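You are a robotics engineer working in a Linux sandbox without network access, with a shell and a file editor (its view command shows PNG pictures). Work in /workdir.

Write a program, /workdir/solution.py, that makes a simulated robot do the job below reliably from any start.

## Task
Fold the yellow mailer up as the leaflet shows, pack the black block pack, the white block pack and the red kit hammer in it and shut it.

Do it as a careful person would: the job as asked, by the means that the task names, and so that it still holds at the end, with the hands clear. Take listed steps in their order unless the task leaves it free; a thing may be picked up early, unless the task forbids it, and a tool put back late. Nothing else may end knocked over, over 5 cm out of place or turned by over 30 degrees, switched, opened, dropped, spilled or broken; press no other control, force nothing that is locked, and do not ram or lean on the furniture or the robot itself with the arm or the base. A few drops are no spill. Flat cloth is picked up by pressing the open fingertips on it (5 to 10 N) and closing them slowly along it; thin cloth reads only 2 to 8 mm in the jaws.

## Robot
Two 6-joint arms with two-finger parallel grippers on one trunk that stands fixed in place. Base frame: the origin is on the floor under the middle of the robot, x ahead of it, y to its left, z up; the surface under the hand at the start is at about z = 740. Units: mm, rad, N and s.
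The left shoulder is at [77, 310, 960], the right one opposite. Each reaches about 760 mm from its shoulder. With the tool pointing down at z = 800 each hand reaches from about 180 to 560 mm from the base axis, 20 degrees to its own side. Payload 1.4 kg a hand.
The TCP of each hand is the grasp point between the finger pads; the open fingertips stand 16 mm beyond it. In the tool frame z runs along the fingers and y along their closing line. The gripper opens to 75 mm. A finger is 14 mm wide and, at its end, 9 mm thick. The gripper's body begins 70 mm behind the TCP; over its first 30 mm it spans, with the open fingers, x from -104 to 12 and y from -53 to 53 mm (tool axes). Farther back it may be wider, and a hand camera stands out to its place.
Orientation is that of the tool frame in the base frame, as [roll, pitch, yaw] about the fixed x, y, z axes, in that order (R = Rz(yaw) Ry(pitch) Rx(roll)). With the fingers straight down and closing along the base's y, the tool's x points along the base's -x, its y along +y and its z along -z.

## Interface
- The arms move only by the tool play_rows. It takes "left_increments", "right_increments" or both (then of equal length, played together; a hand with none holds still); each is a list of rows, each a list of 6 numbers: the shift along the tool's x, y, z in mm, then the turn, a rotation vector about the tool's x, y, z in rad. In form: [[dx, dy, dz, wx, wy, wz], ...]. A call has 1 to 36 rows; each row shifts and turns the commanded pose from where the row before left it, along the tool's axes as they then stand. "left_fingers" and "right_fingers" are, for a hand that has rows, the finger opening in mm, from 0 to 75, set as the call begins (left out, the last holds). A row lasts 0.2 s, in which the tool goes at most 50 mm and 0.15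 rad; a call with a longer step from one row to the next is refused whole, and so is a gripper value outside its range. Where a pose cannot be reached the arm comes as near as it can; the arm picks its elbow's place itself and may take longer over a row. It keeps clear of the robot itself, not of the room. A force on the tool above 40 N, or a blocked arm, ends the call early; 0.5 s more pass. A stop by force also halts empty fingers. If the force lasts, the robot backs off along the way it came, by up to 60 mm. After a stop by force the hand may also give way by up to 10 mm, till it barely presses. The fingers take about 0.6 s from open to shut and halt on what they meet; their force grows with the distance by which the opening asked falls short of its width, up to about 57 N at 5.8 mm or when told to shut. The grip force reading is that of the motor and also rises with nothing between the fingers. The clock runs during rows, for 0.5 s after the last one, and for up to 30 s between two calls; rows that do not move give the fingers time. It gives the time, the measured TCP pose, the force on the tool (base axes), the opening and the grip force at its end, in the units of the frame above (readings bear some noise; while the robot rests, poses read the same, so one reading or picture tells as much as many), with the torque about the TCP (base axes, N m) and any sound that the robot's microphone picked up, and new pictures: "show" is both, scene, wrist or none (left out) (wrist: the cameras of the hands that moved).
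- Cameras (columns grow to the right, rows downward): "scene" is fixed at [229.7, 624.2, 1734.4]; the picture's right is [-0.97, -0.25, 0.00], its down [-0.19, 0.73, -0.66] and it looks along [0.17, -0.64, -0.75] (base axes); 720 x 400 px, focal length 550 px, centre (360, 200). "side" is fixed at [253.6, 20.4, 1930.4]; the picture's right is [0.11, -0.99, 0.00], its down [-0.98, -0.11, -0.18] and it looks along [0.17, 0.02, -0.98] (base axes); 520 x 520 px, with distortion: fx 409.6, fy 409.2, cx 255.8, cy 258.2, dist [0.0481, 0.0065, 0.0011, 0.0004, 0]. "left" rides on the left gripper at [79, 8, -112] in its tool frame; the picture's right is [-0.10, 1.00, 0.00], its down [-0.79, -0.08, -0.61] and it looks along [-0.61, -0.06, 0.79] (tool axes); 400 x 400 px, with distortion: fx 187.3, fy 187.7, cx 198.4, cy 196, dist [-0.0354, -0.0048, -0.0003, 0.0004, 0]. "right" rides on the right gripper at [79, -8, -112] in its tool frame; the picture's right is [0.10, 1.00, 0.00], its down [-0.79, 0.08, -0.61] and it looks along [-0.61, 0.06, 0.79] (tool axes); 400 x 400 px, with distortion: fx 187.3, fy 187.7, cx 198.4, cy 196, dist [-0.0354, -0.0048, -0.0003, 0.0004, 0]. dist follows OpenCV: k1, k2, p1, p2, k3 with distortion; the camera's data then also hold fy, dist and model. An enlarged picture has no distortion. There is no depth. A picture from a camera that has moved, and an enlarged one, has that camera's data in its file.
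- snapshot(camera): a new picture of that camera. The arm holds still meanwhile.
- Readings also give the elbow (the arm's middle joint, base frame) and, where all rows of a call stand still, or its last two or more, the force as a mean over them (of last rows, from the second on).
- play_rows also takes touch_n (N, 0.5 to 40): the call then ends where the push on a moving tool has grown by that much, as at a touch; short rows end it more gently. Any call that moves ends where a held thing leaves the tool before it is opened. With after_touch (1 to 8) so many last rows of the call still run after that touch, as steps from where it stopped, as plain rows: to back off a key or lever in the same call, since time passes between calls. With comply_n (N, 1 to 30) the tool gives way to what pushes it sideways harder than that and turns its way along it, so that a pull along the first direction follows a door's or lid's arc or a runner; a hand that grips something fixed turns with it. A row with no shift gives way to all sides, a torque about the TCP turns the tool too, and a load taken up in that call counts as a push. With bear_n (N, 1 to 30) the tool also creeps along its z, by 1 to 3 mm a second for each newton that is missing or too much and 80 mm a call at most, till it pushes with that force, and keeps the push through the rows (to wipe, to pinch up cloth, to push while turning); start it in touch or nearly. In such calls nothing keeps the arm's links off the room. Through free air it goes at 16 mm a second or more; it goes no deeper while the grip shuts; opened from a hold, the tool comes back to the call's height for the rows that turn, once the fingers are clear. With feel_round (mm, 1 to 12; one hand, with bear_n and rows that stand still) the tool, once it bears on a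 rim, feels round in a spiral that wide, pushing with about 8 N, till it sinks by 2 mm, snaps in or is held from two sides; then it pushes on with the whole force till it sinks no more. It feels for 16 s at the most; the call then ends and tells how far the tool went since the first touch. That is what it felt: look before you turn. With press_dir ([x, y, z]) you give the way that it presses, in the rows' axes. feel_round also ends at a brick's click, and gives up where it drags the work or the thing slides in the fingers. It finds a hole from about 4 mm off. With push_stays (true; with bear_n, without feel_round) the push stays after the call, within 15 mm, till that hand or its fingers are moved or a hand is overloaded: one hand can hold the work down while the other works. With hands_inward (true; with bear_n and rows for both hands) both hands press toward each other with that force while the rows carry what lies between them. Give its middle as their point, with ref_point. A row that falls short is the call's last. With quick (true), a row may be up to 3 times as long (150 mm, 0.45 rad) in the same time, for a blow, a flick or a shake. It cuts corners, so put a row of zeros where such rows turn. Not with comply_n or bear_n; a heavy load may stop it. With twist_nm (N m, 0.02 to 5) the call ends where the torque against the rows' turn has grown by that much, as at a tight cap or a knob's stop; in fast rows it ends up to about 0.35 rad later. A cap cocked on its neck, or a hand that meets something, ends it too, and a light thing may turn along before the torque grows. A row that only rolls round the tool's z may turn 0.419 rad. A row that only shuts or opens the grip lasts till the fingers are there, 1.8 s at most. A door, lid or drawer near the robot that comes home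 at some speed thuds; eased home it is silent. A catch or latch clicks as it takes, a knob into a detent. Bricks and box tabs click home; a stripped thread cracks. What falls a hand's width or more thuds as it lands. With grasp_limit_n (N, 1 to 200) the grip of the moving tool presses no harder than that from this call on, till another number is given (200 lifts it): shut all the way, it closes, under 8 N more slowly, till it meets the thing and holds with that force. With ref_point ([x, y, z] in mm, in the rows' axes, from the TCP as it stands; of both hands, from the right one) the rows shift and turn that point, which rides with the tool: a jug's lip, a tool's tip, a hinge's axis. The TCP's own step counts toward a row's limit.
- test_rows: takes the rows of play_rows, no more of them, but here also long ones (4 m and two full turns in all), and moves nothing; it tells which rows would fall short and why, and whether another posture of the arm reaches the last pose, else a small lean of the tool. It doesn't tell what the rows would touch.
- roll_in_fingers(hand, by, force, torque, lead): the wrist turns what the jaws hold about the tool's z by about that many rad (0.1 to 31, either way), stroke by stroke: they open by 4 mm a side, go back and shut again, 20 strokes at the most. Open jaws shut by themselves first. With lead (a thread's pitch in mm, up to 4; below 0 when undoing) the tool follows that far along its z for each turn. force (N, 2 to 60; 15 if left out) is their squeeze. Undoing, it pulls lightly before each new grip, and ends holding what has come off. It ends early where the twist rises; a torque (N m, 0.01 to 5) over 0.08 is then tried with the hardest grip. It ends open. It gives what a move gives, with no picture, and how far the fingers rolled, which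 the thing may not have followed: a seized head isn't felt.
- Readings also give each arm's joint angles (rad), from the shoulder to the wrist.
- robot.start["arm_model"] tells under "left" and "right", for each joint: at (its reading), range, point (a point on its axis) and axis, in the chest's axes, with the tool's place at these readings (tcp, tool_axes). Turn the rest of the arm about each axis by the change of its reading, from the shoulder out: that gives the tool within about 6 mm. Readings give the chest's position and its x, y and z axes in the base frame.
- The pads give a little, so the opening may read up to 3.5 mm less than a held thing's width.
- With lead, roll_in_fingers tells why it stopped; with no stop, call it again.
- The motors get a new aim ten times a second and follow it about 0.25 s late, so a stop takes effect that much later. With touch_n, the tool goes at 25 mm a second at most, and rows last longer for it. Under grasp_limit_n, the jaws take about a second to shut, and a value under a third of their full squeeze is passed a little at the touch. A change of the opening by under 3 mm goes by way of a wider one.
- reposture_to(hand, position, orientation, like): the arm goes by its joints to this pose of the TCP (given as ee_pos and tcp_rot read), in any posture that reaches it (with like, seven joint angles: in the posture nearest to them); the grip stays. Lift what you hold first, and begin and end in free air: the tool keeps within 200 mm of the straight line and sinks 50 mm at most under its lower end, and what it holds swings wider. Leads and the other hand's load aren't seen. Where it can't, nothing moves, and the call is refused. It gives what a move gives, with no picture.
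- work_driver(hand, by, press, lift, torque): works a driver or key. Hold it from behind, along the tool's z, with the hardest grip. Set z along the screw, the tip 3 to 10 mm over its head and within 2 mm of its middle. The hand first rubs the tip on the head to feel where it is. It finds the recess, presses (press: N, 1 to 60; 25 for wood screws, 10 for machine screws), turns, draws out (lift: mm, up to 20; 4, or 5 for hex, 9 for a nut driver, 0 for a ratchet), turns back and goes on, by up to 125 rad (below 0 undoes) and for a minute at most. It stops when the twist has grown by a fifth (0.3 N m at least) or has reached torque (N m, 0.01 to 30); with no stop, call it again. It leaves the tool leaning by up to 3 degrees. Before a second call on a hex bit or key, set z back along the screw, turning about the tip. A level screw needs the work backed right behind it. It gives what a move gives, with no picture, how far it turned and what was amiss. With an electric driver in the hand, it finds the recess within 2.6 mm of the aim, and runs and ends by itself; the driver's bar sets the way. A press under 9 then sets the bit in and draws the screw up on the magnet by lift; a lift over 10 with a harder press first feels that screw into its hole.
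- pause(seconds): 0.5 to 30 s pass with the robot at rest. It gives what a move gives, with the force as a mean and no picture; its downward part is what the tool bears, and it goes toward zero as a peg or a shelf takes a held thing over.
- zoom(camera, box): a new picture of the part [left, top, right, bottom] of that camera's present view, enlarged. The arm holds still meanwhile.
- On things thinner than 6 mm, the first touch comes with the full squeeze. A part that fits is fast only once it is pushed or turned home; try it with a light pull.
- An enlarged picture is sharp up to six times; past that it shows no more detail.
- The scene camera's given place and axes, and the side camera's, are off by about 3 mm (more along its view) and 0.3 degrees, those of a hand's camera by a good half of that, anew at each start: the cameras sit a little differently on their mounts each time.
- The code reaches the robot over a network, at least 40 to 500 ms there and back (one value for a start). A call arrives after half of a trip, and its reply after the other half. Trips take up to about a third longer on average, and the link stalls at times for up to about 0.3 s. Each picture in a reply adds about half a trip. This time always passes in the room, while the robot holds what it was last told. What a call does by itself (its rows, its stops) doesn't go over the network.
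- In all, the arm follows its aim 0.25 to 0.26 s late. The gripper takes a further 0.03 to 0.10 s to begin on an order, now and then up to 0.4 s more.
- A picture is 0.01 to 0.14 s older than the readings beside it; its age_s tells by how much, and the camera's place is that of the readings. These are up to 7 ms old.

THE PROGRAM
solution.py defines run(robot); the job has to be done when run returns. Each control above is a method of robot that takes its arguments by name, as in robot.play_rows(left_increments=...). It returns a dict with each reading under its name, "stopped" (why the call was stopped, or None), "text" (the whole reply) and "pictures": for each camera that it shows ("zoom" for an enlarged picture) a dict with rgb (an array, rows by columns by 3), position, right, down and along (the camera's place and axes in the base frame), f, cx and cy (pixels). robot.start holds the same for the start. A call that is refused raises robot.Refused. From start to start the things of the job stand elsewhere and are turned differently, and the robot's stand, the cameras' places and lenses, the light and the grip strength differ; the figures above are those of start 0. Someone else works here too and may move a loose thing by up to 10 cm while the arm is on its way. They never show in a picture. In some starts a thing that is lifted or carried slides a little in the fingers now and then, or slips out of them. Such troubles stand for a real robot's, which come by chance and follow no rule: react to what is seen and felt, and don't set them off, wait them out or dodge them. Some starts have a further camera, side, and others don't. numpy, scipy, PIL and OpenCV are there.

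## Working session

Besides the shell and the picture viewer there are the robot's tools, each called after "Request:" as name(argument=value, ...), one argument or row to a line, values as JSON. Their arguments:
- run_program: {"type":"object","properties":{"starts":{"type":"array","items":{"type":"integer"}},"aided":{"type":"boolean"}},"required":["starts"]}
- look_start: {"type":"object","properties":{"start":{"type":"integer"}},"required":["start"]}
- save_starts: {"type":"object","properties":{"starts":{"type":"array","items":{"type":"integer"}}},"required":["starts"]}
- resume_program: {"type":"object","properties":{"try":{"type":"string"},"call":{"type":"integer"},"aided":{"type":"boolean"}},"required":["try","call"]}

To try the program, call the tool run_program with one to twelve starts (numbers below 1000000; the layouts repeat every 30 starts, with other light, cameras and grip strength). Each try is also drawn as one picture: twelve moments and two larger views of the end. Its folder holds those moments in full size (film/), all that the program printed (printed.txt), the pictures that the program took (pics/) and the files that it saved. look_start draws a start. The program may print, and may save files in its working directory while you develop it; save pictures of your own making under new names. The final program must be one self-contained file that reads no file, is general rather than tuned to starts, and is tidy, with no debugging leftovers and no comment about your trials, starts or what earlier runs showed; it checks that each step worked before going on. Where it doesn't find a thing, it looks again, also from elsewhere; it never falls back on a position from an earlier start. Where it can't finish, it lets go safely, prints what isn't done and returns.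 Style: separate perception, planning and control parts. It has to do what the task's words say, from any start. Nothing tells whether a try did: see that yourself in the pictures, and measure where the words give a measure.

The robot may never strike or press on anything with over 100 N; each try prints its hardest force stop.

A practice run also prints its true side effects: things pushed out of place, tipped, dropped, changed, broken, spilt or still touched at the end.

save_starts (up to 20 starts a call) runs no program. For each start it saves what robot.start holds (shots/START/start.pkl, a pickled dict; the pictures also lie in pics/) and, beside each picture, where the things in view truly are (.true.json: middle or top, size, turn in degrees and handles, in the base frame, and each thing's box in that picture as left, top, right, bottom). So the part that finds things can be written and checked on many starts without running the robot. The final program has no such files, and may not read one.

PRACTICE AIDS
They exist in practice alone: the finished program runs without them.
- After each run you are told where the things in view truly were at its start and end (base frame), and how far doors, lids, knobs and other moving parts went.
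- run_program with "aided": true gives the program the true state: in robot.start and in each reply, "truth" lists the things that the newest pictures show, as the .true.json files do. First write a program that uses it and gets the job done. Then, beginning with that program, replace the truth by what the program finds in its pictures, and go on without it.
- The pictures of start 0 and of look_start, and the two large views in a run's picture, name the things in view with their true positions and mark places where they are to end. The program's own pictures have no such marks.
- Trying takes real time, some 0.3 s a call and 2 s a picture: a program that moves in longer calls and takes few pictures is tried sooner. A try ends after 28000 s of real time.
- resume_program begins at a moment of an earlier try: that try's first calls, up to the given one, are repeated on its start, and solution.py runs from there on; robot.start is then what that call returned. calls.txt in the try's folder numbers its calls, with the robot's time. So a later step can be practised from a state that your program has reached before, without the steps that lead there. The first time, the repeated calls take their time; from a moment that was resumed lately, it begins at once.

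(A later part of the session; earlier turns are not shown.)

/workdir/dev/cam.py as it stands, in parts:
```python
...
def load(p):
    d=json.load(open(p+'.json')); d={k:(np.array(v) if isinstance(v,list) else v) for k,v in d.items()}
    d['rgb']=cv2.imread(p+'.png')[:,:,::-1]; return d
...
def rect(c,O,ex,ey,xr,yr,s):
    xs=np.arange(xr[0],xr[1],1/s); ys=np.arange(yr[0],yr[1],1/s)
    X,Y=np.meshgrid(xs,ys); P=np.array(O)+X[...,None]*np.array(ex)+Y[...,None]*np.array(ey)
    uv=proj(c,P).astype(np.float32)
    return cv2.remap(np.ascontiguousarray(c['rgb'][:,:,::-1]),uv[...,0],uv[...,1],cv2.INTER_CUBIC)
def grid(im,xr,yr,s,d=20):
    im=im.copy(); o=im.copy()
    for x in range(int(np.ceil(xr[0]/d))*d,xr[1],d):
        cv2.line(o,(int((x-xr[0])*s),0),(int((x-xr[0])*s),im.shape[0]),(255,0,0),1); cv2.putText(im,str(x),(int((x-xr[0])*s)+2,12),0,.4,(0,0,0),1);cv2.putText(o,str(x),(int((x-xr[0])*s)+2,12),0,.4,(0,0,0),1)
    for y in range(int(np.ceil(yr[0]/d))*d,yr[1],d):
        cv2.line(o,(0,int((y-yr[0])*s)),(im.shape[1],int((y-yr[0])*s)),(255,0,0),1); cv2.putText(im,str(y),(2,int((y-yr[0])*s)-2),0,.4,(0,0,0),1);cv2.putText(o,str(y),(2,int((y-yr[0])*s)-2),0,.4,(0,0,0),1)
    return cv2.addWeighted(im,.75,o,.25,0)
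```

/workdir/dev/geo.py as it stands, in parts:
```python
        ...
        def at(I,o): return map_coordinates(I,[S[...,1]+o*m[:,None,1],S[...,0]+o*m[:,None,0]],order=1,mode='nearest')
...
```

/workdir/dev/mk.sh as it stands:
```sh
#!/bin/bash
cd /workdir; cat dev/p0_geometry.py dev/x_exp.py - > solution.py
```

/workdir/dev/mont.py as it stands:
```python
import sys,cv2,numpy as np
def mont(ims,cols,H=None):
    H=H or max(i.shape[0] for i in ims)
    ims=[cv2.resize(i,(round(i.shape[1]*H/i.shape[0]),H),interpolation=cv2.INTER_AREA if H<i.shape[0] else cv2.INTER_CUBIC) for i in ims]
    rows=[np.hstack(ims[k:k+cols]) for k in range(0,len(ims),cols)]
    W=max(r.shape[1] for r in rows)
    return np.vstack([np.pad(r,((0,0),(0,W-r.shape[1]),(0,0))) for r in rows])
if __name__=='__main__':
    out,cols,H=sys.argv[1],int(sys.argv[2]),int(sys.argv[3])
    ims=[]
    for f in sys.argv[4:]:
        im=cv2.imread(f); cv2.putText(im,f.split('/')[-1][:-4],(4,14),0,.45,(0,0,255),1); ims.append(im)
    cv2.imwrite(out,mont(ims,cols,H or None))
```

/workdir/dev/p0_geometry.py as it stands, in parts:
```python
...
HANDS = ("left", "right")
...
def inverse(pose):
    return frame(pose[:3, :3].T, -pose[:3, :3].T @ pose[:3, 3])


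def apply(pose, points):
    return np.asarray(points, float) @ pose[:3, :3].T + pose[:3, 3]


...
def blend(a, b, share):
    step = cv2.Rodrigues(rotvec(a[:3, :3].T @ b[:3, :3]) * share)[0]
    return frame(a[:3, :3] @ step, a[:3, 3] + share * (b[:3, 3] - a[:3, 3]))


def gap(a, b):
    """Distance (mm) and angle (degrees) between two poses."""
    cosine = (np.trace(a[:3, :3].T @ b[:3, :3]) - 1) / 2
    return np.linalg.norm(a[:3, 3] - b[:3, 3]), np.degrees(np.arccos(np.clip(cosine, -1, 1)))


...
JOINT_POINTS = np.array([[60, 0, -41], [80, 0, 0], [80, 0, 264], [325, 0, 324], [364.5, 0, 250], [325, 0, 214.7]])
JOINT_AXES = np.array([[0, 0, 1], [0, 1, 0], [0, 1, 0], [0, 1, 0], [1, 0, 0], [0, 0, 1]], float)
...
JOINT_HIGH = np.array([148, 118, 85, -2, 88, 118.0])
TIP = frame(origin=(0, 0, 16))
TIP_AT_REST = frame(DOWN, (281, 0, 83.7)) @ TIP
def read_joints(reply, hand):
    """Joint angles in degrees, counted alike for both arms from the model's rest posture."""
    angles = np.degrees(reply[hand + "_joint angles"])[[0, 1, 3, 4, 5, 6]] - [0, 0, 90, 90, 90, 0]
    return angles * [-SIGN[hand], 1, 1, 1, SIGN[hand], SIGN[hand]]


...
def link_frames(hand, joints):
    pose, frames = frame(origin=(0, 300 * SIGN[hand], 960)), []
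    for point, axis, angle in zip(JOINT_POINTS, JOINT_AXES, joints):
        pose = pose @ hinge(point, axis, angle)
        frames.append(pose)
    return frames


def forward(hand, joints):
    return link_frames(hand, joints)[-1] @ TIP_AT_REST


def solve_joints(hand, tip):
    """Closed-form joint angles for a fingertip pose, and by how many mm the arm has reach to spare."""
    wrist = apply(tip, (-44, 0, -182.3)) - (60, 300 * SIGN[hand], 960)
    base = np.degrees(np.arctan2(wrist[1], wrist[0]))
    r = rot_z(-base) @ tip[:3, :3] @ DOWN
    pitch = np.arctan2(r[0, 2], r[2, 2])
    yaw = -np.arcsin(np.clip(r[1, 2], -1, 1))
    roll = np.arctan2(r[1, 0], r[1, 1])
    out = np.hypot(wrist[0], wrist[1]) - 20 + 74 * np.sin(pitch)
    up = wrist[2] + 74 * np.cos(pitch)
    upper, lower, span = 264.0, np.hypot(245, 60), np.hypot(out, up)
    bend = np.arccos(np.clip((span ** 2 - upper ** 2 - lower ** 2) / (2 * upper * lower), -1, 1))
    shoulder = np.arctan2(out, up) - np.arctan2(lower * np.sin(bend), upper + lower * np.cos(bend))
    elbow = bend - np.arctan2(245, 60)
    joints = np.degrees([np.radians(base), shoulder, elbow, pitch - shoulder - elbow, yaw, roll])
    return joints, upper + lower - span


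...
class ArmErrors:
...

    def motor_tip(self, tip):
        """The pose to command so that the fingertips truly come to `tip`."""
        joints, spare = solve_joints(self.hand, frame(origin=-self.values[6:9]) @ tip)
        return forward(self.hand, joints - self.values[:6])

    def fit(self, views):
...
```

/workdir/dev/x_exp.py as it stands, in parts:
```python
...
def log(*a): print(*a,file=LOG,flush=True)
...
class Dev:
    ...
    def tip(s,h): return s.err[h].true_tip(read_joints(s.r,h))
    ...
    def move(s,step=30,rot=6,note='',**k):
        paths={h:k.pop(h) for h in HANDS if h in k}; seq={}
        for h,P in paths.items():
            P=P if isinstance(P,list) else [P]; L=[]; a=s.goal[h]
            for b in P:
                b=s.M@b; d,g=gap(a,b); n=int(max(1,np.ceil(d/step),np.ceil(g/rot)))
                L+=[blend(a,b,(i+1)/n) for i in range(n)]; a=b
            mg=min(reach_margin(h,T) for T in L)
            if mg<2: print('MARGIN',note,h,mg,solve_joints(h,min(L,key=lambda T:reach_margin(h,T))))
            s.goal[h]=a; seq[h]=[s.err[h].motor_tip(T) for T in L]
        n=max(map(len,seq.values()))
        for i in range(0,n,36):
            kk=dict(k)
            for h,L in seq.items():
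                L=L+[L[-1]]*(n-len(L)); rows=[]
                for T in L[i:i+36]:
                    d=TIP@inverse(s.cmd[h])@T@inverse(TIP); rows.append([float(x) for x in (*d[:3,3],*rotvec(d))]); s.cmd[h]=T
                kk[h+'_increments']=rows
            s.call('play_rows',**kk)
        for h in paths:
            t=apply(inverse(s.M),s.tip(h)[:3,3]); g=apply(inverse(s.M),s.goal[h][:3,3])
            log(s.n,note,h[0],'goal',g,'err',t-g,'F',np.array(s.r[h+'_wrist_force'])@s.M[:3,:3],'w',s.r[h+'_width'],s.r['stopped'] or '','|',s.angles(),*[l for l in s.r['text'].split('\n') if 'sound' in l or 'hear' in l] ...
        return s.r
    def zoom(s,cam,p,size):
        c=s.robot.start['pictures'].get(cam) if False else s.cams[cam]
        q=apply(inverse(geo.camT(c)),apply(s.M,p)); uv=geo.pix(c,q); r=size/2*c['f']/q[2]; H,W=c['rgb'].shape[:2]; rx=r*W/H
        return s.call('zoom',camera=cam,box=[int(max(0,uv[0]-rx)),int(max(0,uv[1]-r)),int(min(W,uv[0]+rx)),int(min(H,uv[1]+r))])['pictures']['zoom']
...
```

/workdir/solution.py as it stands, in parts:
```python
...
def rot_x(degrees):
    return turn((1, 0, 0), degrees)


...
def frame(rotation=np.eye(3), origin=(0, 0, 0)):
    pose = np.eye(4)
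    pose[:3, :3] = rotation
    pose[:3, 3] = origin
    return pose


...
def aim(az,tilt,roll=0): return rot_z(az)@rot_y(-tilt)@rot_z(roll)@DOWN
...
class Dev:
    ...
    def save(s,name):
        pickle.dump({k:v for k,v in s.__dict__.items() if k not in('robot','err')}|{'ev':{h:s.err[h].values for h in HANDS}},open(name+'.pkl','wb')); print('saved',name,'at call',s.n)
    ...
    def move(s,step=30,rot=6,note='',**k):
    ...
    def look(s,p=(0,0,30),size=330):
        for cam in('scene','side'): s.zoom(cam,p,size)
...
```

```bash
cd /workdir; cat > /tmp/a.py <<'E'
import sys,pickle; sys.path.insert(0,'/workdir/dev')
from cam import *
from mont import mont
ims=[]
for k in range(3):
    c,T,q=pickle.load(open(f'runs/005_start0/g{k}.pkl','rb'))
    ex=T[:3,0] if k==0 else T[:3,1]
    xr=(-130,130); yr=(-220,20)
    ims.append(grid(rect(c,T[:3,3],ex,T[:3,2],xr,yr,2.5),xr,yr,2.5))
cv2.imwrite('pics/m.png',mont(ims,3))
E
python3 /tmp/a.py; tail -22 runs/005_start0/log.txt | cut -c1-150; grep -c . runs/005_start0/calls.txt; sed -n 14,28p runs/005_start0/calls.txt | cut -c1-100
```

```text
1  r goal [ 90.   0. 150.] err [-1.9 -0.4 -2.5] F [-5.2 -1.2 -2.4] w 75.1  | [[382, -214, 741], -98, 0] 
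3  r goal [ 70.  60. 120.] err [ 0.1 -1.  -2.3] F [ 4.6  1.7 -0.9] w 75.1  | [[382, -214, 741], -98, 0] 
5  r goal [ 70. -60. 120.] err [-0.9  1.5 -0.8] F [ 0.8  0.4 -0.1] w 75.1  | [[382, -214, 741], -98, 0] 
7  r goal [100.   0. 100.] err [-1.4 -0.9  0.4] F [-1.4 -0.4 -0.6] w 75.1  | [[382, -214, 741], -98, 0] 
9  r goal [ 40. -50. 130.] err [ 0.  -1.   0.5] F [-2.3  0.2 -0.3] w 75.1  | [[382, -214, 741], -98, 0] 
11  r goal [ 40.  50. 130.] err [ 0.3 -0.8 -1.5] F [2.  1.3 0.1] w 75.1  | [[382, -214, 741], -98, 0] 
13  r goal [ -18.6 -240.9  220. ] err [ 1.  -0.5 -0.2] F [-0.3  0.3 -0.9] w 75.1  | [[382, -214, 741], -98, 0] 
14  l goal [ 90.  60. 150.] err [-1.4 -0.6 -0.2] F [ 2.6 -2.6  0.3] w 75.0  | [[382, -214, 741], -98, 0] 
16  l goal [ 70. 120. 120.] err [ 0.4 -0.9  2.7] F [ 5.  -5.3  0.9] w 75.0  | [[382, -214, 741], -98, 0] 
18  l goal [ 70.   0. 120.] err [ 0.2 -0.1  3.4] F [ 0.7 -2.2  0.9] w 75.0  | [[382, -214, 741], -98, 0] 
20  l goal [100.  60. 100.] err [-2.7 -2.2  0.4] F [ 5.6 -4.4 -0.5] w 75.0  | [[382, -214, 741], -98, 0] 
22  l goal [ 40.  10. 130.] err [-0.2  0.1  1.3] F [ 3.9 -6.1 -0.3] w 75.0  | [[382, -214, 741], -98, 0] 
24  l goal [ 40. 110. 130.] err [-1.6  1.  -4.3] F [ 6.8 -3.   0.4] w 75.0  | [[382, -214, 741], -98, 0] 
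26  l goal [-109.1  402.7  220. ] err [ 1.6 -1.8 -1.2] F [ 3.  -0.6  1.6] w 75.0  | [[382, -214, 741], -98, 0] 
27  r goal [ 67.3 225.6 260. ] err [ 1.1 -4.3  2.3] F [-3.9 -1.1  1.6] w 0.0  | [[382, -214, 741], -98, 0] 
28  r goal [ 67.3 225.6 260. ] err [-0.7 -3.   1.8] F [-1.  -1.   1.3] w 0.0  | [[382, -214, 741], -98, 0] 
30  r goal [ 67.3 225.6 260. ] err [ 1.3 -0.7 -1. ] F [-0.8 -0.9  1.5] w 0.0  | [[382, -214, 741], -98, 0] 
31  r goal [ 67.3 225.6 260. ] err [ 1.  -0.5 -1. ] F [ 0.8  0.3 -0.4] w 0.0  | [[382, -214, 741], -98, 0] 
33  r goal [ 67.3 225.6 260. ] err [-0.3 -0.2 -1.5] F [0.2 0.1 0. ] w 74.5  | [[382, -214, 741], -98, 0] 
34  r goal [ 67.3 225.6 260. ] err [-0.3 -0.2 -1.5] F [ 0.9  0.1 -0.6] w 74.5  | [[382, -214, 741], -98, 0] 
35
14 36.1 s play_rows
15 36.2 s snapshot
16 38.9 s play_rows
17 39.0 s snapshot
18 43.7 s play_rows
19 43.8 s snapshot
20 46.8 s play_rows
21 46.9 s snapshot
22 50.0 s play_rows
23 50.2 s snapshot
24 55.5 s play_rows
25 55.6 s snapshot
26 62.6 s play_rows
27 66.4 s play_rows
28 67.3 s play_rows
```

View /workdir/pics/m.png

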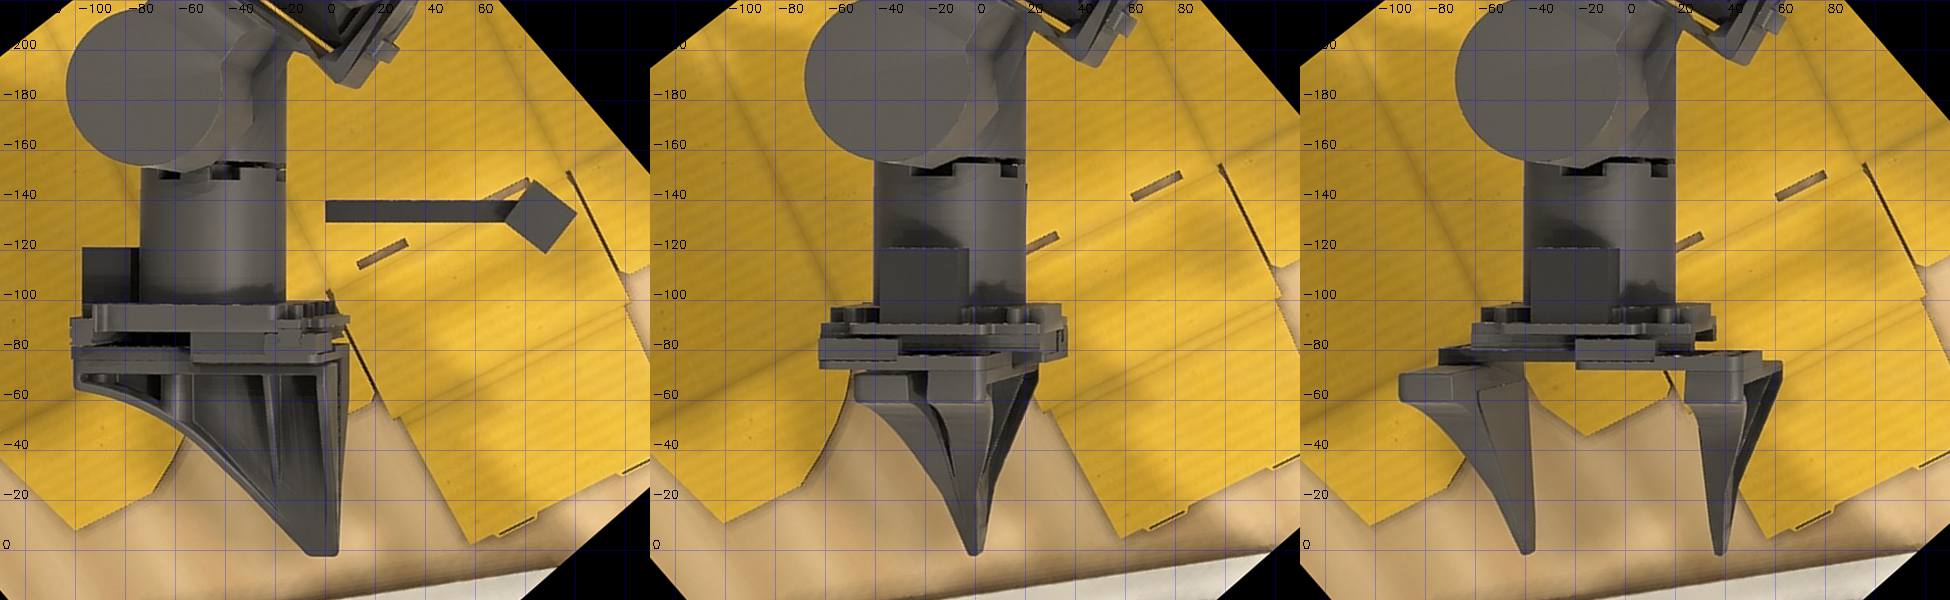

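```bash
cd /workdir
dev/mk.sh <<'E'
def run(robot):
    d=Dev(robot); d.load('005_start0/cal')
    RL=aim(-45,45,0)
    d.move(left=[frame(RL,(0,60,120)),frame(RL,(0,40,15))],left_fingers=0)
    for z in (8,3,-2,-7,-12): d.move(left=[frame(RL,(0,40,z))]*3,note='press')
    RR=rot_x(20)@aim(0,0,0)   # points toward +v ; outer finger is at -y
    def P(v,z,R=RR): return frame(R,(0,v,z))@frame(origin=(0,37.5,0))
    d.move(right=[P(-266,60),P(-266,12)],right_fingers=75)
    for z in (6,2,-2,-6): d.move(right=[P(-266,z)]*3,note='down')
    d.look((0,-240,10),120)
    for v in (-258,-254,-250,-246): d.move(right=[P(v,-4)]*3,note='in')
    d.look((0,-240,10),120)
    d.save('edge')
    for a in (5,10,20,30,45):
        L=147.3-9; d.move(right=[P(-108-L*np.cos(np.radians(a)),L*np.sin(np.radians(a))-2)]*2,step=5,note='arc%d'%a)
        if a in(10,45): d.look((0,-200,40),250)
E
```

```text
(no output)
```

Request:
resume_program(
  try="005_start0",
  call=26,
  aided=true,
)

```text
start 0: the program ran to its end; ended at 95 s after 28 calls; force stops 0; side effects: kitbox is still touched; picture: runs/006_start0/film.png
truly, at the start (base frame, mm): yellow mailer middle [382.0, -214.0, 741.0], turned -98.0 degrees; black block pack middle [414.0, 159.0, 756.0], turned -121.0 degrees; yellow mailer inside top [386.0, -214.0, 743.0], turned -98.0 degrees; white block pack middle [490.0, 122.0, 756.0], turned -118.0 degrees; red kit hammer middle [605.0, 65.0, 756.0], turned -26.0 degrees; black two-by-six brick middle [374.0, 441.0, 746.0], turned -91.0 degrees; black two-by-six brick middle [324.0, 438.0, 746.0], turned 92.0 degrees; yellow two-by-two brick middle [423.0, 453.0, 746.0], turned 95.0 degrees; white base plate middle [380.0, 579.0, 742.0],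 turned -88.0 degrees; black two-by-four brick middle [426.0, 395.0, 746.0], turned 86.0 degrees; yellow mailer front wall middle [282.0, -200.0, 741.0], turned to 0.0 degrees (shut 90.0, open 0.0); black two-by-four brick middle [374.0, 364.0, 746.0], turned 88.0 degrees; black two-by-four brick middle [324.0, 362.0, 746.0], turned -90.0 degrees; yellow mailer left front ear middle [302.0, -66.0, 741.0], turned to -0.0 degrees (shut 90.0, open 0.0); yellow mailer left outer wall middle [403.0, -71.0, 741.0], turned to 0.0 degrees (shut 90.0, open 0.0); black two-by-four brick middle [420.0, 329.0, 746.0], turned -88.0 degrees
truly, at the end (base frame, mm): yellow mailer middle [383.0, -214.0, 741.0], turned -98.0 degrees; black block pack middle [414.0, 159.0, 756.0], turned -121.0 degrees; yellow mailer inside top [387.0, -214.0, 743.0], turned -98.0 degrees; white block pack middle [490.0, 122.0, 756.0], turned -118.0 degrees; red kit hammer middle [605.0, 65.0, 756.0], turned -26.0 degrees; yellow mailer left outer wall middle [403.0, -71.0, 742.0], turned to 0.0 degrees (shut 90.0, open 0.0); yellow mailer back wall middle [484.0, -228.0, 742.0], turned to 0.0 degrees (shut 90.0, open 0.0); yellow mailer front wall middle [282.0, -199.0, 741.0], turned to 0.0 degrees (shut 90.0, open 0.0); yellow mailer right wall top middle [357.0, -395.0, 742.0], turned to -0.0 degrees (shut 90.0, open 0.0); yellow mailer right outer wall middle [362.0, -356.0, 742.0], turned to 0.0 degrees (shut 90.0, open 0.0); yellow mailer right inner wall middle [352.0, -433.0, 742.0], turned to -0.0 degrees (shut 90.0, open 0.0); yellow mailer left back ear middle [502.0, -94.0, 742.0], turned to 0.0 degrees (shut 90.0, open 0.0); yellow mailer left front ear middle [302.0, -66.0, 741.0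], turned to 0.0 degrees (shut 90.0, open 0.0); yellow mailer left wall top middle [409.0, -33.0, 742.0], turned to -0.0 degrees (shut 90.0, open 0.0); yellow mailer right back ear middle [463.0, -362.0, 742.0], turned to 0.0 degrees (shut 90.0, open 0.0); yellow mailer right front ear middle [264.0, -333.0, 742.0], turned to 0.0 degrees (shut 90.0, open 0.0)
truly, parts that move: yellow mailer front wall turns from 90 (shut) to 0 (open) degrees: 0 at the start, 0 to 0 on the way, 0 at the end; yellow mailer left front ear turns from 90 (shut) to 0 (open) degrees: -0 at the start, -0 to -0 on the way, 0 at the end; yellow mailer left outer wall turns from 90 (shut) to 0 (open) degrees: 0 at the start, 0 to 0 on the way, 0 at the end; yellow mailer back wall turns from 90 (shut) to 0 (open) degrees: -0 at the start, -0 to -0 on the way, 0 at the end; yellow mailer lid turns from 90 (shut) to 0 (open) degrees: -0 at the start, -0 to -0 on the way, -0 at the end; yellow mailer right back ear turns from 90 (shut) to 0 (open) degrees: 0 at the start, 0 to 0 on the way, 0 at the end; yellow mailer left back ear turns from 90 (shut) to 0 (open) degrees: 0 at the start, 0 to 0 on the way, 0 at the end; yellow mailer right outer wall turns from 90 (shut) to 0 (open) degrees: 0 at the start, 0 to 0 on the way, 0 at the end
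saved edge at call 45
```

```bash
cd /workdir; cut -c1-170 runs/006_start0/log.txt; cd runs/006_start0/pics; python3 ../../../dev/mont.py /workdir/pics/m.png 4 300 *zoom.png
```

```text
27  l goal [ 0. 40. 15.] err [0.2 2.1 0.2] F [-2.4  2.5  0.2] w 0.0  | [[382, -214, 741], -98, 0] 
28 press l goal [ 0. 40.  8.] err [2.6 0.3 5. ] F [-0.3  0.1  0.6] w 0.0  | [[382, -214, 741], -98, 0] 
29 press l goal [ 0. 40.  3.] err [2.2 0.7 4.7] F [-0.9  0.6  0.4] w 0.0  | [[382, -214, 741], -98, 0] 
30 press l goal [ 0. 40. -2.] err [ 3.4 -1.5  8.9] F [-0.1  0.8  0.8] w 0.0  | [[383, -214, 741], -98, 0] 
31 press l goal [ 0. 40. -7.] err [ 6.2 -4.5 13.8] F [-0.4  0.1  1.9] w 0.0  | [[383, -214, 741], -98, 0] 
32 press l goal [  0.  40. -12.] err [ 8.7 -7.3 18.9] F [-1.   1.8  1.8] w 0.0  | [[383, -214, 741], -98, 0] 
33  r goal [   0.  -230.8   24.8] err [ 0.9 -0.1  3.7] F [ 0.7 -0.6  1.2] w 75.1  | [[383, -214, 741], -98, 0] 
34 down r goal [   0.  -230.8   18.8] err [ 1.6 -0.8  2.6] F [0.6 1.1 0.1] w 75.1  | [[383, -214, 741], -98, 0] 
35 down r goal [   0.  -230.8   14.8] err [ 1.3 -0.7  3.1] F [ 0.7 -0.1  1. ] w 75.0  | [[383, -214, 741], -98, 0] 
36 down r goal [   0.  -230.8   10.8] err [ 1.5 -0.8  6.7] F [-0.4  0.2  3.7] w 75.0  | [[383, -214, 741], -98, 0] 
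37 down r goal [   0.  -230.8    6.8] err [ 1.8 -0.8 10.6] F [-0.8  0.5  4.4] w 75.0  | [[383, -214, 741], -98, 0] 
40 in r goal [   0.  -222.8    8.8] err [ 3.3 -7.4  8.6] F [ 2.1 -3.   4. ] w 75.1  | [[383, -214, 741], -98, 0] 
41 in r goal [   0.  -218.8    8.8] err [  2.5 -11.1   7.6] F [ 1.3 -1.8  4.6] w 75.1  | [[383, -214, 741], -98, 0] 
42 in r goal [   0.  -214.8    8.8] err [  2.7 -14.4   7. ] F [ 1.6 -3.3  5.6] w 75.1  | [[383, -214, 741], -98, 0] 
43 in r goal [   0.  -210.8    8.8] err [  2.5 -17.5   6.1] F [-0.2 -4.9  4.6] w 75.1  | [[383, -214, 741], -98, 0] 
46 arc5 r goal [   0.  -210.5   22.9] err [-1.6 -7.7 -3.6] F [ 0.4 -0.8 -1.1] w 75.1  | [[383, -214, 741], -98, 0] 
47 arc10 r goal [   0.  -209.    34.8] err [-1.6 -1.6 -3.1] F [-0.5 -0.9  0.5] w 75.1  | [[383, -214, 741], -98, 0] 
50 arc20 r goal [   0.  -202.7   58.1] err [-2.  -1.7 -3. ] F [-0.6 -0.7 -0.9] w 75.1  | [[383, -214, 741], -98, 0] 
51 arc30 r goal [   0.  -192.5   80. ] err [-2.  -1.3 -3.5] F [-0.7 -0.1 -1.3] w 75.1  | [[383, -214, 741], -98, 0] 
52 arc45 r goal [   0.  -170.6  108.6] err [-1.6 -1.3 -4.2] F [-3.3  1.  -0.9] w 75.1  | [[383, -214, 741], -98, 0] 
```

View /workdir/pics/m.png

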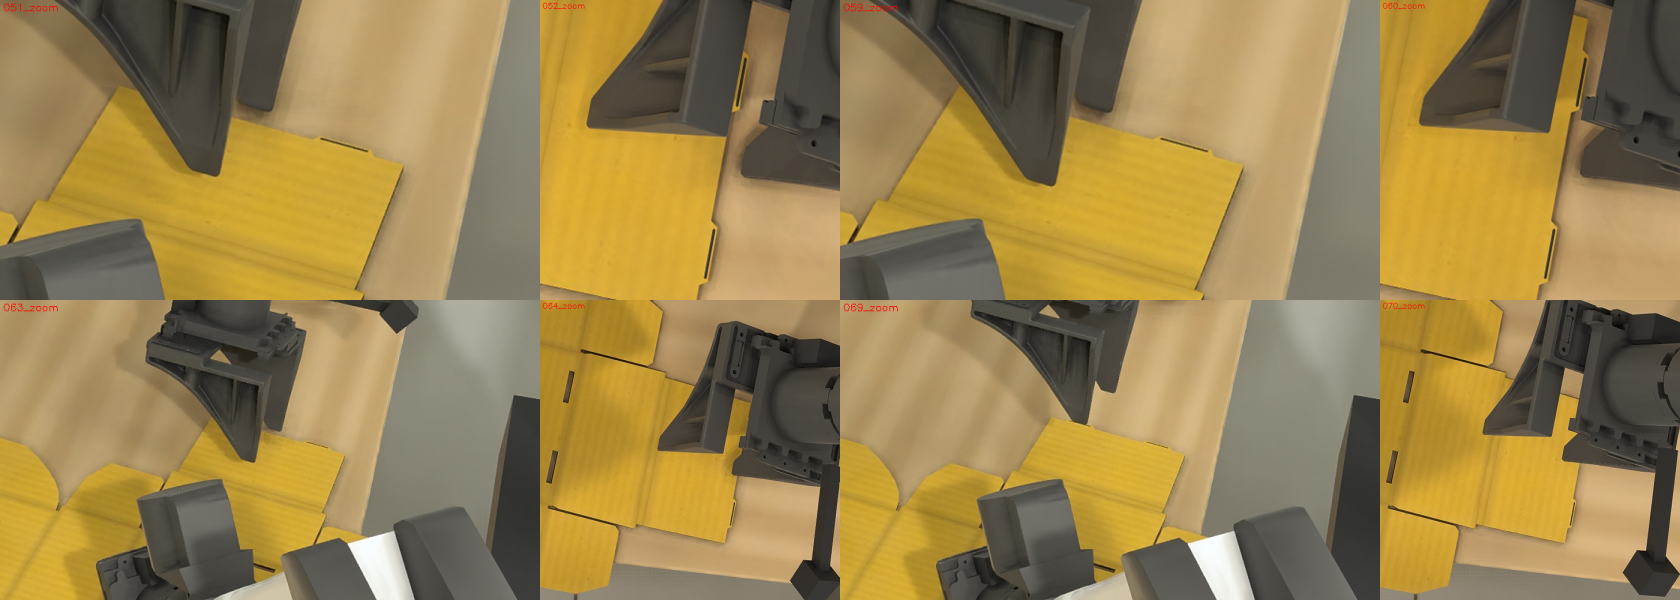

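```bash
cd /workdir; python3 - <<'E'
s=open('dev/p0_geometry.py').read()
s=s.replace('''    def motor_tip(self, tip):
        """The pose to command so that the fingertips truly come to `tip`."""
        joints, spare = solve_joints(self.hand, frame(origin=-self.values[6:9]) @ tip)
        return forward(self.hand, joints - self.values[:6])
''','''    def motor_joints(self, tip, push=None, at=(0, 0, 0)):
        """The joint angles to command so that the fingertips truly come to `tip` and push with `push` (N)."""
        joints, _ = solve_joints(self.hand, frame(origin=-self.values[6:9]) @ tip)
        if push is not None:
            joints = joints + np.degrees(lever_arms(self.hand, joints, at).T @ push / JOINT_STIFFNESS)
        return joints - self.values[:6]
''')
s=s.replace('''def solve_joints(''','''def lever_arms(hand, joints, at=(0, 0, 0)):
    """Jacobian (m per rad) of a point given in the fingertips' frame."""
    frames = link_frames(hand, joints)
    point = apply(frames[-1] @ TIP_AT_REST, at)
    columns = [np.cross(f[:3, :3] @ axis, point - apply(f, p)) for f, p, axis in zip(frames, JOINT_POINTS, JOINT_AXES)]
    return np.array(columns).T / 1000


def solve_joints(''')
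s=s.replace("TIP = frame","JOINT_STIFFNESS = np.array([80, 80, 80, 10, 10, 10.0])\nTIP = frame",1)
open('dev/p0_geometry.py','w').write(s)
s=open('dev/x_exp.py').read()
s=s.replace("""            P=P if isinstance(P,list) else [P]; L=[]; a=s.goal[h]
            for b in P:
                b=s.M@b; d,g=gap(a,b); n=int(max(1,np.ceil(d/step),np.ceil(g/rot)))
                L+=[blend(a,b,(i+1)/n) for i in range(n)]; a=b
""","""            P=P if isinstance(P,list) else [P]; L=[]; a=s.goal[h]; fa=s.push[h]; F=[]
            for b in P:
                b,fb=b if isinstance(b,tuple) else (b,(0,0,0)); fb=s.M[:3,:3]@fb
                b=s.M@b; d,g=gap(a,b); n=int(max(1,np.ceil(d/step),np.ceil(g/rot),np.ceil(np.linalg.norm(fb-fa)/1.5)))
                L+=[blend(a,b,(i+1)/n) for i in range(n)]; F+=[fa+(fb-fa)*(i+1)/n for i in range(n)]; a=b; fa=fb
            s.push[h]=fa
""").replace("[s.err[h].motor_tip(T) for T in L]","[forward(h,s.err[h].motor_joints(T,f,s.at[h])) for T,f in zip(L,F)]")
s=s.replace("s.n=0\n","s.n=0; s.push={h:np.zeros(3) for h in HANDS}; s.at={h:np.zeros(3) for h in HANDS}\n")
s=s.replace("t=apply(inverse(s.M),s.tip(h)[:3,3]); g=apply(inverse(s.M),s.goal[h][:3,3])","t=apply(inverse(s.M)@s.tip(h),s.at[h]); g=apply(inverse(s.M)@s.goal[h],s.at[h]); q=read_joints(s.r,h); tq=np.radians(solve_joints(h,s.cmd[h])[0]-q)*JOINT_STIFFNESS; W=1/np.array([.5,.5,.5,.06,.06,.06]); fe=np.linalg.lstsq(lever_arms(h,q,s.at[h]).T*W[:,None],tq*W,rcond=None)[0]")
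s=s.replace("'goal',g,'err',t-g,'F',np.array(s.r[h+'_wrist_force'])@s.M[:3,:3]","'at',t,'err',t-g,'push',fe@s.M[:3,:3]")
open('dev/x_exp.py','w').write(s)
E
dev/mk.sh <<'E'
def run(robot):
    d=Dev(robot); d.load('005_start0/cal')
    RL=aim(-45,40,0)
    d.move(left=[frame(RL,(0,60,120)),frame(RL,(0,40,15))],left_fingers=0)
    d.move(left=[frame(RL,(0,40,4)),(frame(RL,(0,40,6)),(0,0,-7))],step=4,note='press')
    RR=rot_x(15)@aim(0,0,0)   # points toward +v ; outer finger is at -y
    d.at['right']=np.array([0,-37.5,0])
    def P(v,z,R=RR): return frame(R,(0,v,z))@frame(origin=(0,37.5,0))
    d.move(right=[P(-266,60),P(-262,12)],right_fingers=75)
    d.move(right=[P(-262,2),(P(-262,2),(0,0,-.7))],step=4,note='down')
    for f in (2,4): d.move(right=[(P(-255,2),(0,f,-.7))]*2,step=3,note='in')
    d.look((0,-240,10),120)
    d.save('edge')
    for a in (5,10,20,30,45,60):
        L=147.3; c,s=np.cos(np.radians(a)),np.sin(np.radians(a)); d.move(right=[(P(-108-L*c,L*s+2),(0,4*c,-4*s+.5))],step=5,note='arc%d'%a)
        if a in(10,30,60): d.look((0,-200,40),250)
E
```

```text
(no output)
```

Request:
resume_program(
  try="005_start0",
  call=26,
  aided=true,
)

```text
start 0: the program ran to its end; ended at 87 s after 20 calls; force stops 0; side effects: kitbox is still touched; picture: runs/007_start0/film.png
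truly, at the start (base frame, mm): yellow mailer middle [382.0, -214.0, 741.0], turned -98.0 degrees; black block pack middle [414.0, 159.0, 756.0], turned -121.0 degrees; yellow mailer inside top [386.0, -214.0, 743.0], turned -98.0 degrees; white block pack middle [490.0, 122.0, 756.0], turned -118.0 degrees; red kit hammer middle [605.0, 65.0, 756.0], turned -26.0 degrees; black two-by-six brick middle [374.0, 441.0, 746.0], turned -91.0 degrees; black two-by-six brick middle [324.0, 438.0, 746.0], turned 92.0 degrees; yellow two-by-two brick middle [423.0, 453.0, 746.0], turned 95.0 degrees; white base plate middle [380.0, 579.0, 742.0], turned -88.0 degrees; black two-by-four brick middle [426.0, 395.0, 746.0], turned 86.0 degrees; yellow mailer front wall middle [282.0, -200.0, 741.0], turned to 0.0 degrees (shut 90.0, open 0.0); black two-by-four brick middle [374.0, 364.0, 746.0], turned 88.0 degrees; black two-by-four brick middle [324.0, 362.0, 746.0], turned -90.0 degrees; yellow mailer left front ear middle [302.0, -66.0, 741.0], turned to -0.0 degrees (shut 90.0, open 0.0); yellow mailer left outer wall middle [403.0, -71.0, 741.0], turned to 0.0 degrees (shut 90.0, open 0.0); black two-by-four brick middle [420.0, 329.0, 746.0], turned -88.0 degrees
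truly, at the end (base frame, mm): yellow mailer middle [382.0, -214.0, 741.0], turned -98.0 degrees; black block pack middle [414.0, 159.0, 756.0], turned -121.0 degrees; yellow mailer inside top [386.0, -214.0, 743.0], turned -98.0 degrees; white block pack middle [490.0, 122.0, 756.0], turned -118.0 degrees; red kit hammer middle [605.0, 65.0, 756.0], turned -26.0 degrees; yellow mailer left outer wall middle [403.0, -71.0, 741.0], turned to 0.0 degrees (shut 90.0, open 0.0); yellow mailer front wall middle [282.0, -199.0, 741.0], turned to 0.0 degrees (shut 90.0, open 0.0); yellow mailer back wall middle [484.0, -228.0, 741.0], turned to 0.0 degrees (shut 90.0, open 0.0); yellow mailer left front ear middle [302.0, -66.0, 741.0], turned to 0.0 degrees (shut 90.0, open 0.0); yellow mailer left wall top middle [408.0, -33.0, 741.0], turned to -0.0 degrees (shut 90.0, open 0.0); yellow mailer left back ear middle [501.0, -94.0, 741.0], turned to 0.0 degrees (shut 90.0, open 0.0); yellow mailer right outer wall middle [362.0, -356.0, 742.0], turned to 0.4 degrees (shut 90.0, open 0.0); yellow mailer right wall top middle [357.0, -395.0, 742.0], turned to 0.2 degrees (shut 90.0, open 0.0); yellow mailer right inner wall middle [351.0, -433.0, 742.0], turned to 0.2 degrees (shut 90.0, open 0.0); yellow mailer left inner wall middle [413.0, 5.0, 741.0], turned to -0.0 degrees (shut 90.0, open 0.0); yellow mailer right back ear middle [463.0, -362.0, 742.0], turned to 0.0 degrees (shut 90.0, open 0.0)
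truly, parts that move: yellow mailer front wall turns from 90 (shut) to 0 (open) degrees: 0 at the start, 0 to 0 on the way, 0 at the end; yellow mailer left front ear turns from 90 (shut) to 0 (open) degrees: -0 at the start, -0 to -0 on the way, 0 at the end; yellow mailer left outer wall turns from 90 (shut) to 0 (open) degrees: 0 at the start, 0 to 0 on the way, 0 at the end; yellow mailer right inner wall turns from 90 (shut) to 0 (open) degrees: 0 at the start, 0 to 0.2 on the way, 0.2 at the end; yellow mailer right wall top turns from 90 (shut) to 0 (open) degrees: 0 at the start, 0 to 0.2 on the way, 0.2 at the end; yellow mailer right outer wall turns from 90 (shut) to 0 (open) degrees: 0 at the start, 0 to 0.4 on the way, 0.4 at the end; yellow mailer right front ear turns from 90 (shut) to 0 (open) degrees: -0 at the start, -0 to -0 on the way, 0 at the end; yellow mailer right back ear turns from 90 (shut) to 0 (open) degrees: 0 at the start, 0 to 0 on the way, 0 at the end
saved edge at call 34
```

```bash
cd /workdir; cat > dev/show.sh <<'E'
#!/bin/bash
# show.sh [cols] [H] : log and zoom montage of the newest run
r=$(ls -d /workdir/runs/* | tail -1); cut -c1-190 $r/log.txt; cd $r/pics; python3 /workdir/dev/mont.py /workdir/pics/m.png ${1:-4} ${2:-300} $(ls *zoom.png | tail -${3:-16})
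E
chmod +x dev/show.sh; dev/show.sh
```

```text
27  l at [ 0.9 42.  16.2] err [0.9 2.  1.2] push [ 0.9 -0.6 -1. ] w 0.0  | [[382, -214, 741], -98, 0] 
28 press l at [-0.3 42.7  5.1] err [-0.3  2.7 -0.9] push [-0.2 -0.  -7. ] w 0.0  | [[382, -214, 741], -98, 0] 
29  r at [   1.2 -264.1   15.5] err [ 1.2 -2.1  3.5] push [ 0.   0.3 -2. ] w 75.1  | [[382, -214, 741], -98, 0] 
30 down r at [   1.4 -264.1    4.4] err [ 1.4 -2.1  2.4] push [ 0.1  0.2 -2.1] w 75.1  | [[382, -214, 741], -98, 0] 
31 in r at [   1.7 -256.9    3.9] err [ 1.7 -1.9  1.9] push [ 0.2  2.  -2.1] w 75.1  | [[382, -214, 741], -98, 0] 
32 in r at [   1.5 -255.8    4.3] err [ 1.5 -0.8  2.3] push [ 0.1  4.  -2.2] w 75.1  | [[382, -214, 741], -98, 0] 
35 arc5 r at [  -6.7 -236.7   13.4] err [-6.7 18.  -1.5] push [0.4 0.8 0.9] w 75.1  | [[382, -214, 741], -98, 0] 
36 arc10 r at [  -8.4 -232.6   24.2] err [-8.4 20.4 -3.4] push [0.5 0.2 1.7] w 75.1  | [[382, -214, 741], -98, 0] 
39 arc20 r at [  -7.4 -227.5   48. ] err [-7.4 18.9 -4.4] push [0.5 0.1 1.6] w 75.1  | [[382, -214, 741], -98, 0] 
40 arc30 r at [  -6.  -217.1   71.1] err [-6.  18.4 -4.6] push [ 0.4 -0.1  1.2] w 75.1  | [[382, -214, 741], -98, 0] 
43 arc45 r at [  -4.3 -198.2  100.3] err [-4.3 14.  -5.8] push [ 0.4 -0.2  1.1] w 75.1  | [[382, -214, 741], -98, 0] 
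44 arc60 r at [  -1.2 -171.6  121. ] err [-1.2 10.  -8.5] push [ 0.3 -0.5  1.9] w 75.1  | [[382, -214, 741], -98, 0] 
```

View /workdir/pics/m.png

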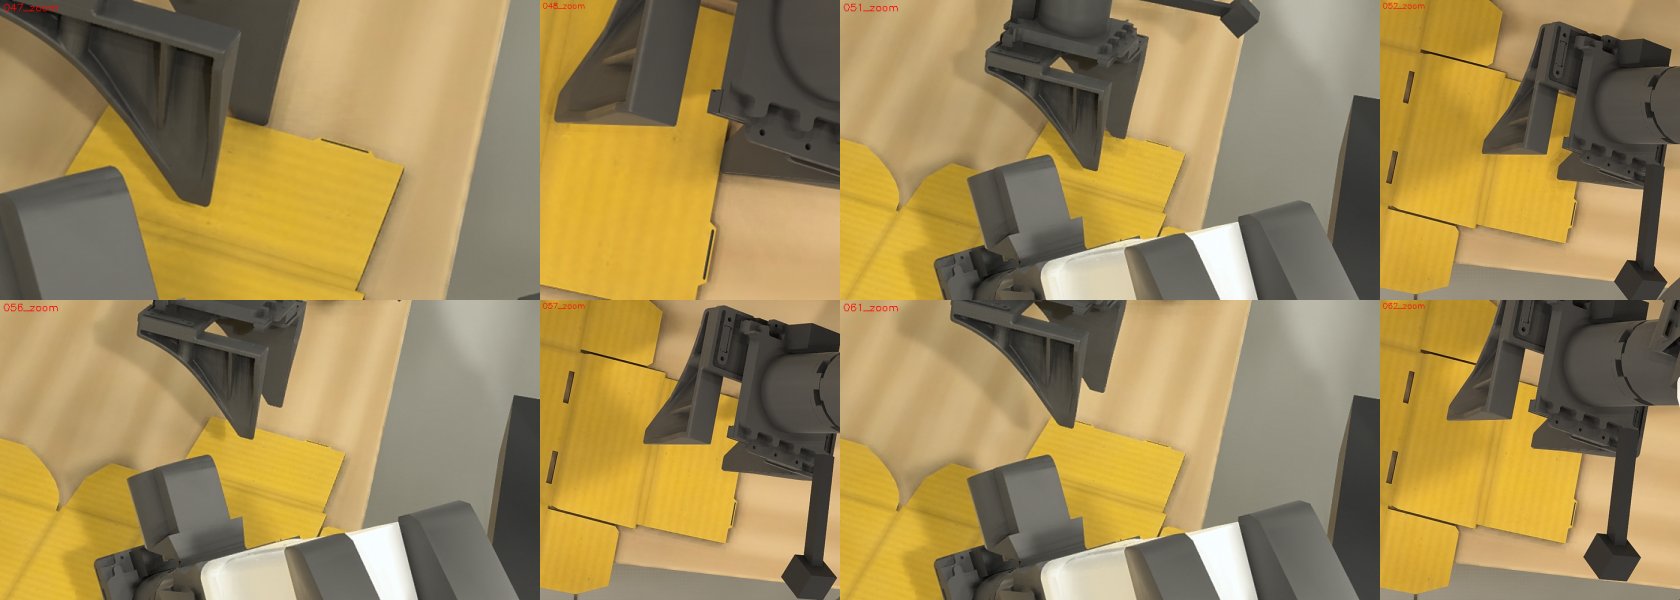

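```bash
cd /workdir
dev/mk.sh <<'E'
def run(robot):
    d=Dev(robot); d.load('005_start0/cal')
    RL=aim(-45,40,0)
    d.move(left=[frame(RL,(0,60,120)),frame(RL,(0,40,15))],left_fingers=0)
    d.move(left=[frame(RL,(0,40,4)),(frame(RL,(0,40,6)),(0,0,-10))],step=4,note='press')
    d.save('held')
    d.at['right']=np.array([0,-37.5,0])
    for tilt,f in ((3,4),(3,8),(-4,8),(35,6),(55,6)):
        RR=rot_x(tilt)@aim(0,0,0)
        def P(v,z,R=RR): return frame(R,(0,v,z))@frame(origin=(0,37.5,0))
        log('---',tilt,f)
        d.move(right=[P(-270,30),P(-262,12)],right_fingers=75)
        d.move(right=[P(-262,3),(P(-262,3),(0,0,-.7))],step=4,note='down')
        d.move(right=[(P(-255,3),(0,f,-.7))]*2,step=3,note='in')
        d.move(right=[(P(-255,3),(0,f,1.5))]*2,step=3,note='up')
        d.move(right=[(P(-255,10),(0,f,1.5))],step=1.5,note='up')
        d.move(right=[(P(-254,25),(0,f,1))],step=3,note='up')
        d.look((0,-240,10),120)
        d.move(right=[P(-270,40)])
E
```

```text
(no output)
```

Request:
resume_program(
  try="005_start0",
  call=26,
  aided=true,
)

```text
start 0: the program ran to its end; ended at 127 s after 47 calls; force stops 0; side effects: kitbox is still touched; picture: runs/008_start0/film.png
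truly, at the start (base frame, mm): yellow mailer middle [382.0, -214.0, 741.0], turned -98.0 degrees; black block pack middle [414.0, 159.0, 756.0], turned -121.0 degrees; yellow mailer inside top [386.0, -214.0, 743.0], turned -98.0 degrees; white block pack middle [490.0, 122.0, 756.0], turned -118.0 degrees; red kit hammer middle [605.0, 65.0, 756.0], turned -26.0 degrees; black two-by-six brick middle [374.0, 441.0, 746.0], turned -91.0 degrees; black two-by-six brick middle [324.0, 438.0, 746.0], turned 92.0 degrees; yellow two-by-two brick middle [423.0, 453.0, 746.0], turned 95.0 degrees; white base plate middle [380.0, 579.0, 742.0], turned -88.0 degrees; black two-by-four brick middle [426.0, 395.0, 746.0], turned 86.0 degrees; yellow mailer front wall middle [282.0, -200.0, 741.0], turned to 0.0 degrees (shut 90.0, open 0.0); black two-by-four brick middle [374.0, 364.0, 746.0], turned 88.0 degrees; black two-by-four brick middle [324.0, 362.0, 746.0], turned -90.0 degrees; yellow mailer left front ear middle [302.0, -66.0, 741.0], turned to -0.0 degrees (shut 90.0, open 0.0); yellow mailer left outer wall middle [403.0, -71.0, 741.0], turned to 0.0 degrees (shut 90.0, open 0.0); black two-by-four brick middle [420.0, 329.0, 746.0], turned -88.0 degrees
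truly, at the end (base frame, mm): yellow mailer middle [383.0, -212.0, 741.0], turned -98.0 degrees; black block pack middle [414.0, 159.0, 756.0], turned -121.0 degrees; yellow mailer inside top [387.0, -212.0, 743.0], turned -98.0 degrees; white block pack middle [490.0, 122.0, 756.0], turned -118.0 degrees; red kit hammer middle [605.0, 65.0, 756.0], turned -26.0 degrees; yellow mailer right inner wall middle [352.0, -431.0, 742.0], turned to 0.0 degrees (shut 90.0, open 0.0); yellow mailer left outer wall middle [403.0, -69.0, 742.0], turned to 0.0 degrees (shut 90.0, open 0.0); yellow mailer right wall top middle [357.0, -393.0, 742.0], turned to -0.0 degrees (shut 90.0, open 0.0); yellow mailer front wall middle [282.0, -197.0, 742.0], turned to 0.1 degrees (shut 90.0, open 0.0); yellow mailer back wall middle [484.0, -226.0, 741.0], turned to 0.0 degrees (shut 90.0, open 0.0); yellow mailer left front ear middle [302.0, -64.0, 742.0], turned to 0.0 degrees (shut 90.0, open 0.0); yellow mailer left wall top middle [408.0, -31.0, 742.0], turned to -0.0 degrees (shut 90.0, open 0.0); yellow mailer left back ear middle [501.0, -92.0, 742.0], turned to 0.0 degrees (shut 90.0, open 0.0); yellow mailer right outer wall middle [363.0, -354.0, 742.0], turned to 0.0 degrees (shut 90.0, open 0.0); yellow mailer left inner wall middle [414.0, 7.0, 742.0], turned to -0.0 degrees (shut 90.0, open 0.0); yellow mailer right front ear middle [264.0, -331.0, 742.0], turned to -0.0 degrees (shut 90.0, open 0.0)
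truly, parts that move: yellow mailer front wall turns from 90 (shut) to 0 (open) degrees: 0 at the start, 0 to 0.1 on the way, 0.1 at the end; yellow mailer left front ear turns from 90 (shut) to 0 (open) degrees: -0 at the start, -0 to -0 on the way, 0 at the end; yellow mailer left outer wall turns from 90 (shut) to 0 (open) degrees: 0 at the start, 0 to 0.1 on the way, 0 at the end; yellow mailer right inner wall turns from 90 (shut) to 0 (open) degrees: 0 at the start, 0 to 6.1 on the way, 0 at the end; yellow mailer right wall top turns from 90 (shut) to 0 (open) degrees: 0 at the start, -0.1 to 6.3 on the way, -0 at the end; yellow mailer right outer wall turns from 90 (shut) to 0 (open) degrees: 0 at the start, 0 to 3.4 on the way, 0 at the end; yellow mailer right front ear turns from 90 (shut) to 0 (open) degrees: -0 at the start, -0 to -0 on the way, -0 at the end; yellow mailer right back ear turns from 90 (shut) to 0 (open) degrees: 0 at the start, 0 to 0 on the way, 0 at the end
saved held at call 28
MARGIN  right -4.2343506452579955 (array([-45.4,  66. , -27.3,   2.2,  40.6,  53.1]), np.float64(46.336767146569514))
MARGIN down right 0.1739914428363476 (array([-44.5,  67.3, -24.7,  -2.2,  41.2,  52.2]), np.float64(51.281558027770075))
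MARGIN in right 1.175840350845359 (array([-44.4,  67.8, -24.4,  -3.2,  41.3,  52.1]), np.float64(51.92558772203466))
MARGIN up right 1.7282911295636048 (array([-43.8,  66. , -22.4,  -3.7,  41.7,  51.5]), np.float64(55.96065483189267))
MARGIN up right 0.17767940763585433 (array([-43.7,  63.9, -21.9,  -2.2,  41.7,  51.4]), np.float64(56.957407209340886))
MARGIN  right -5.4898088932081635 (array([-45.4,  64.8, -27.4,   3.5,  40.6,  53.1]), np.float64(46.2047182414737))
```

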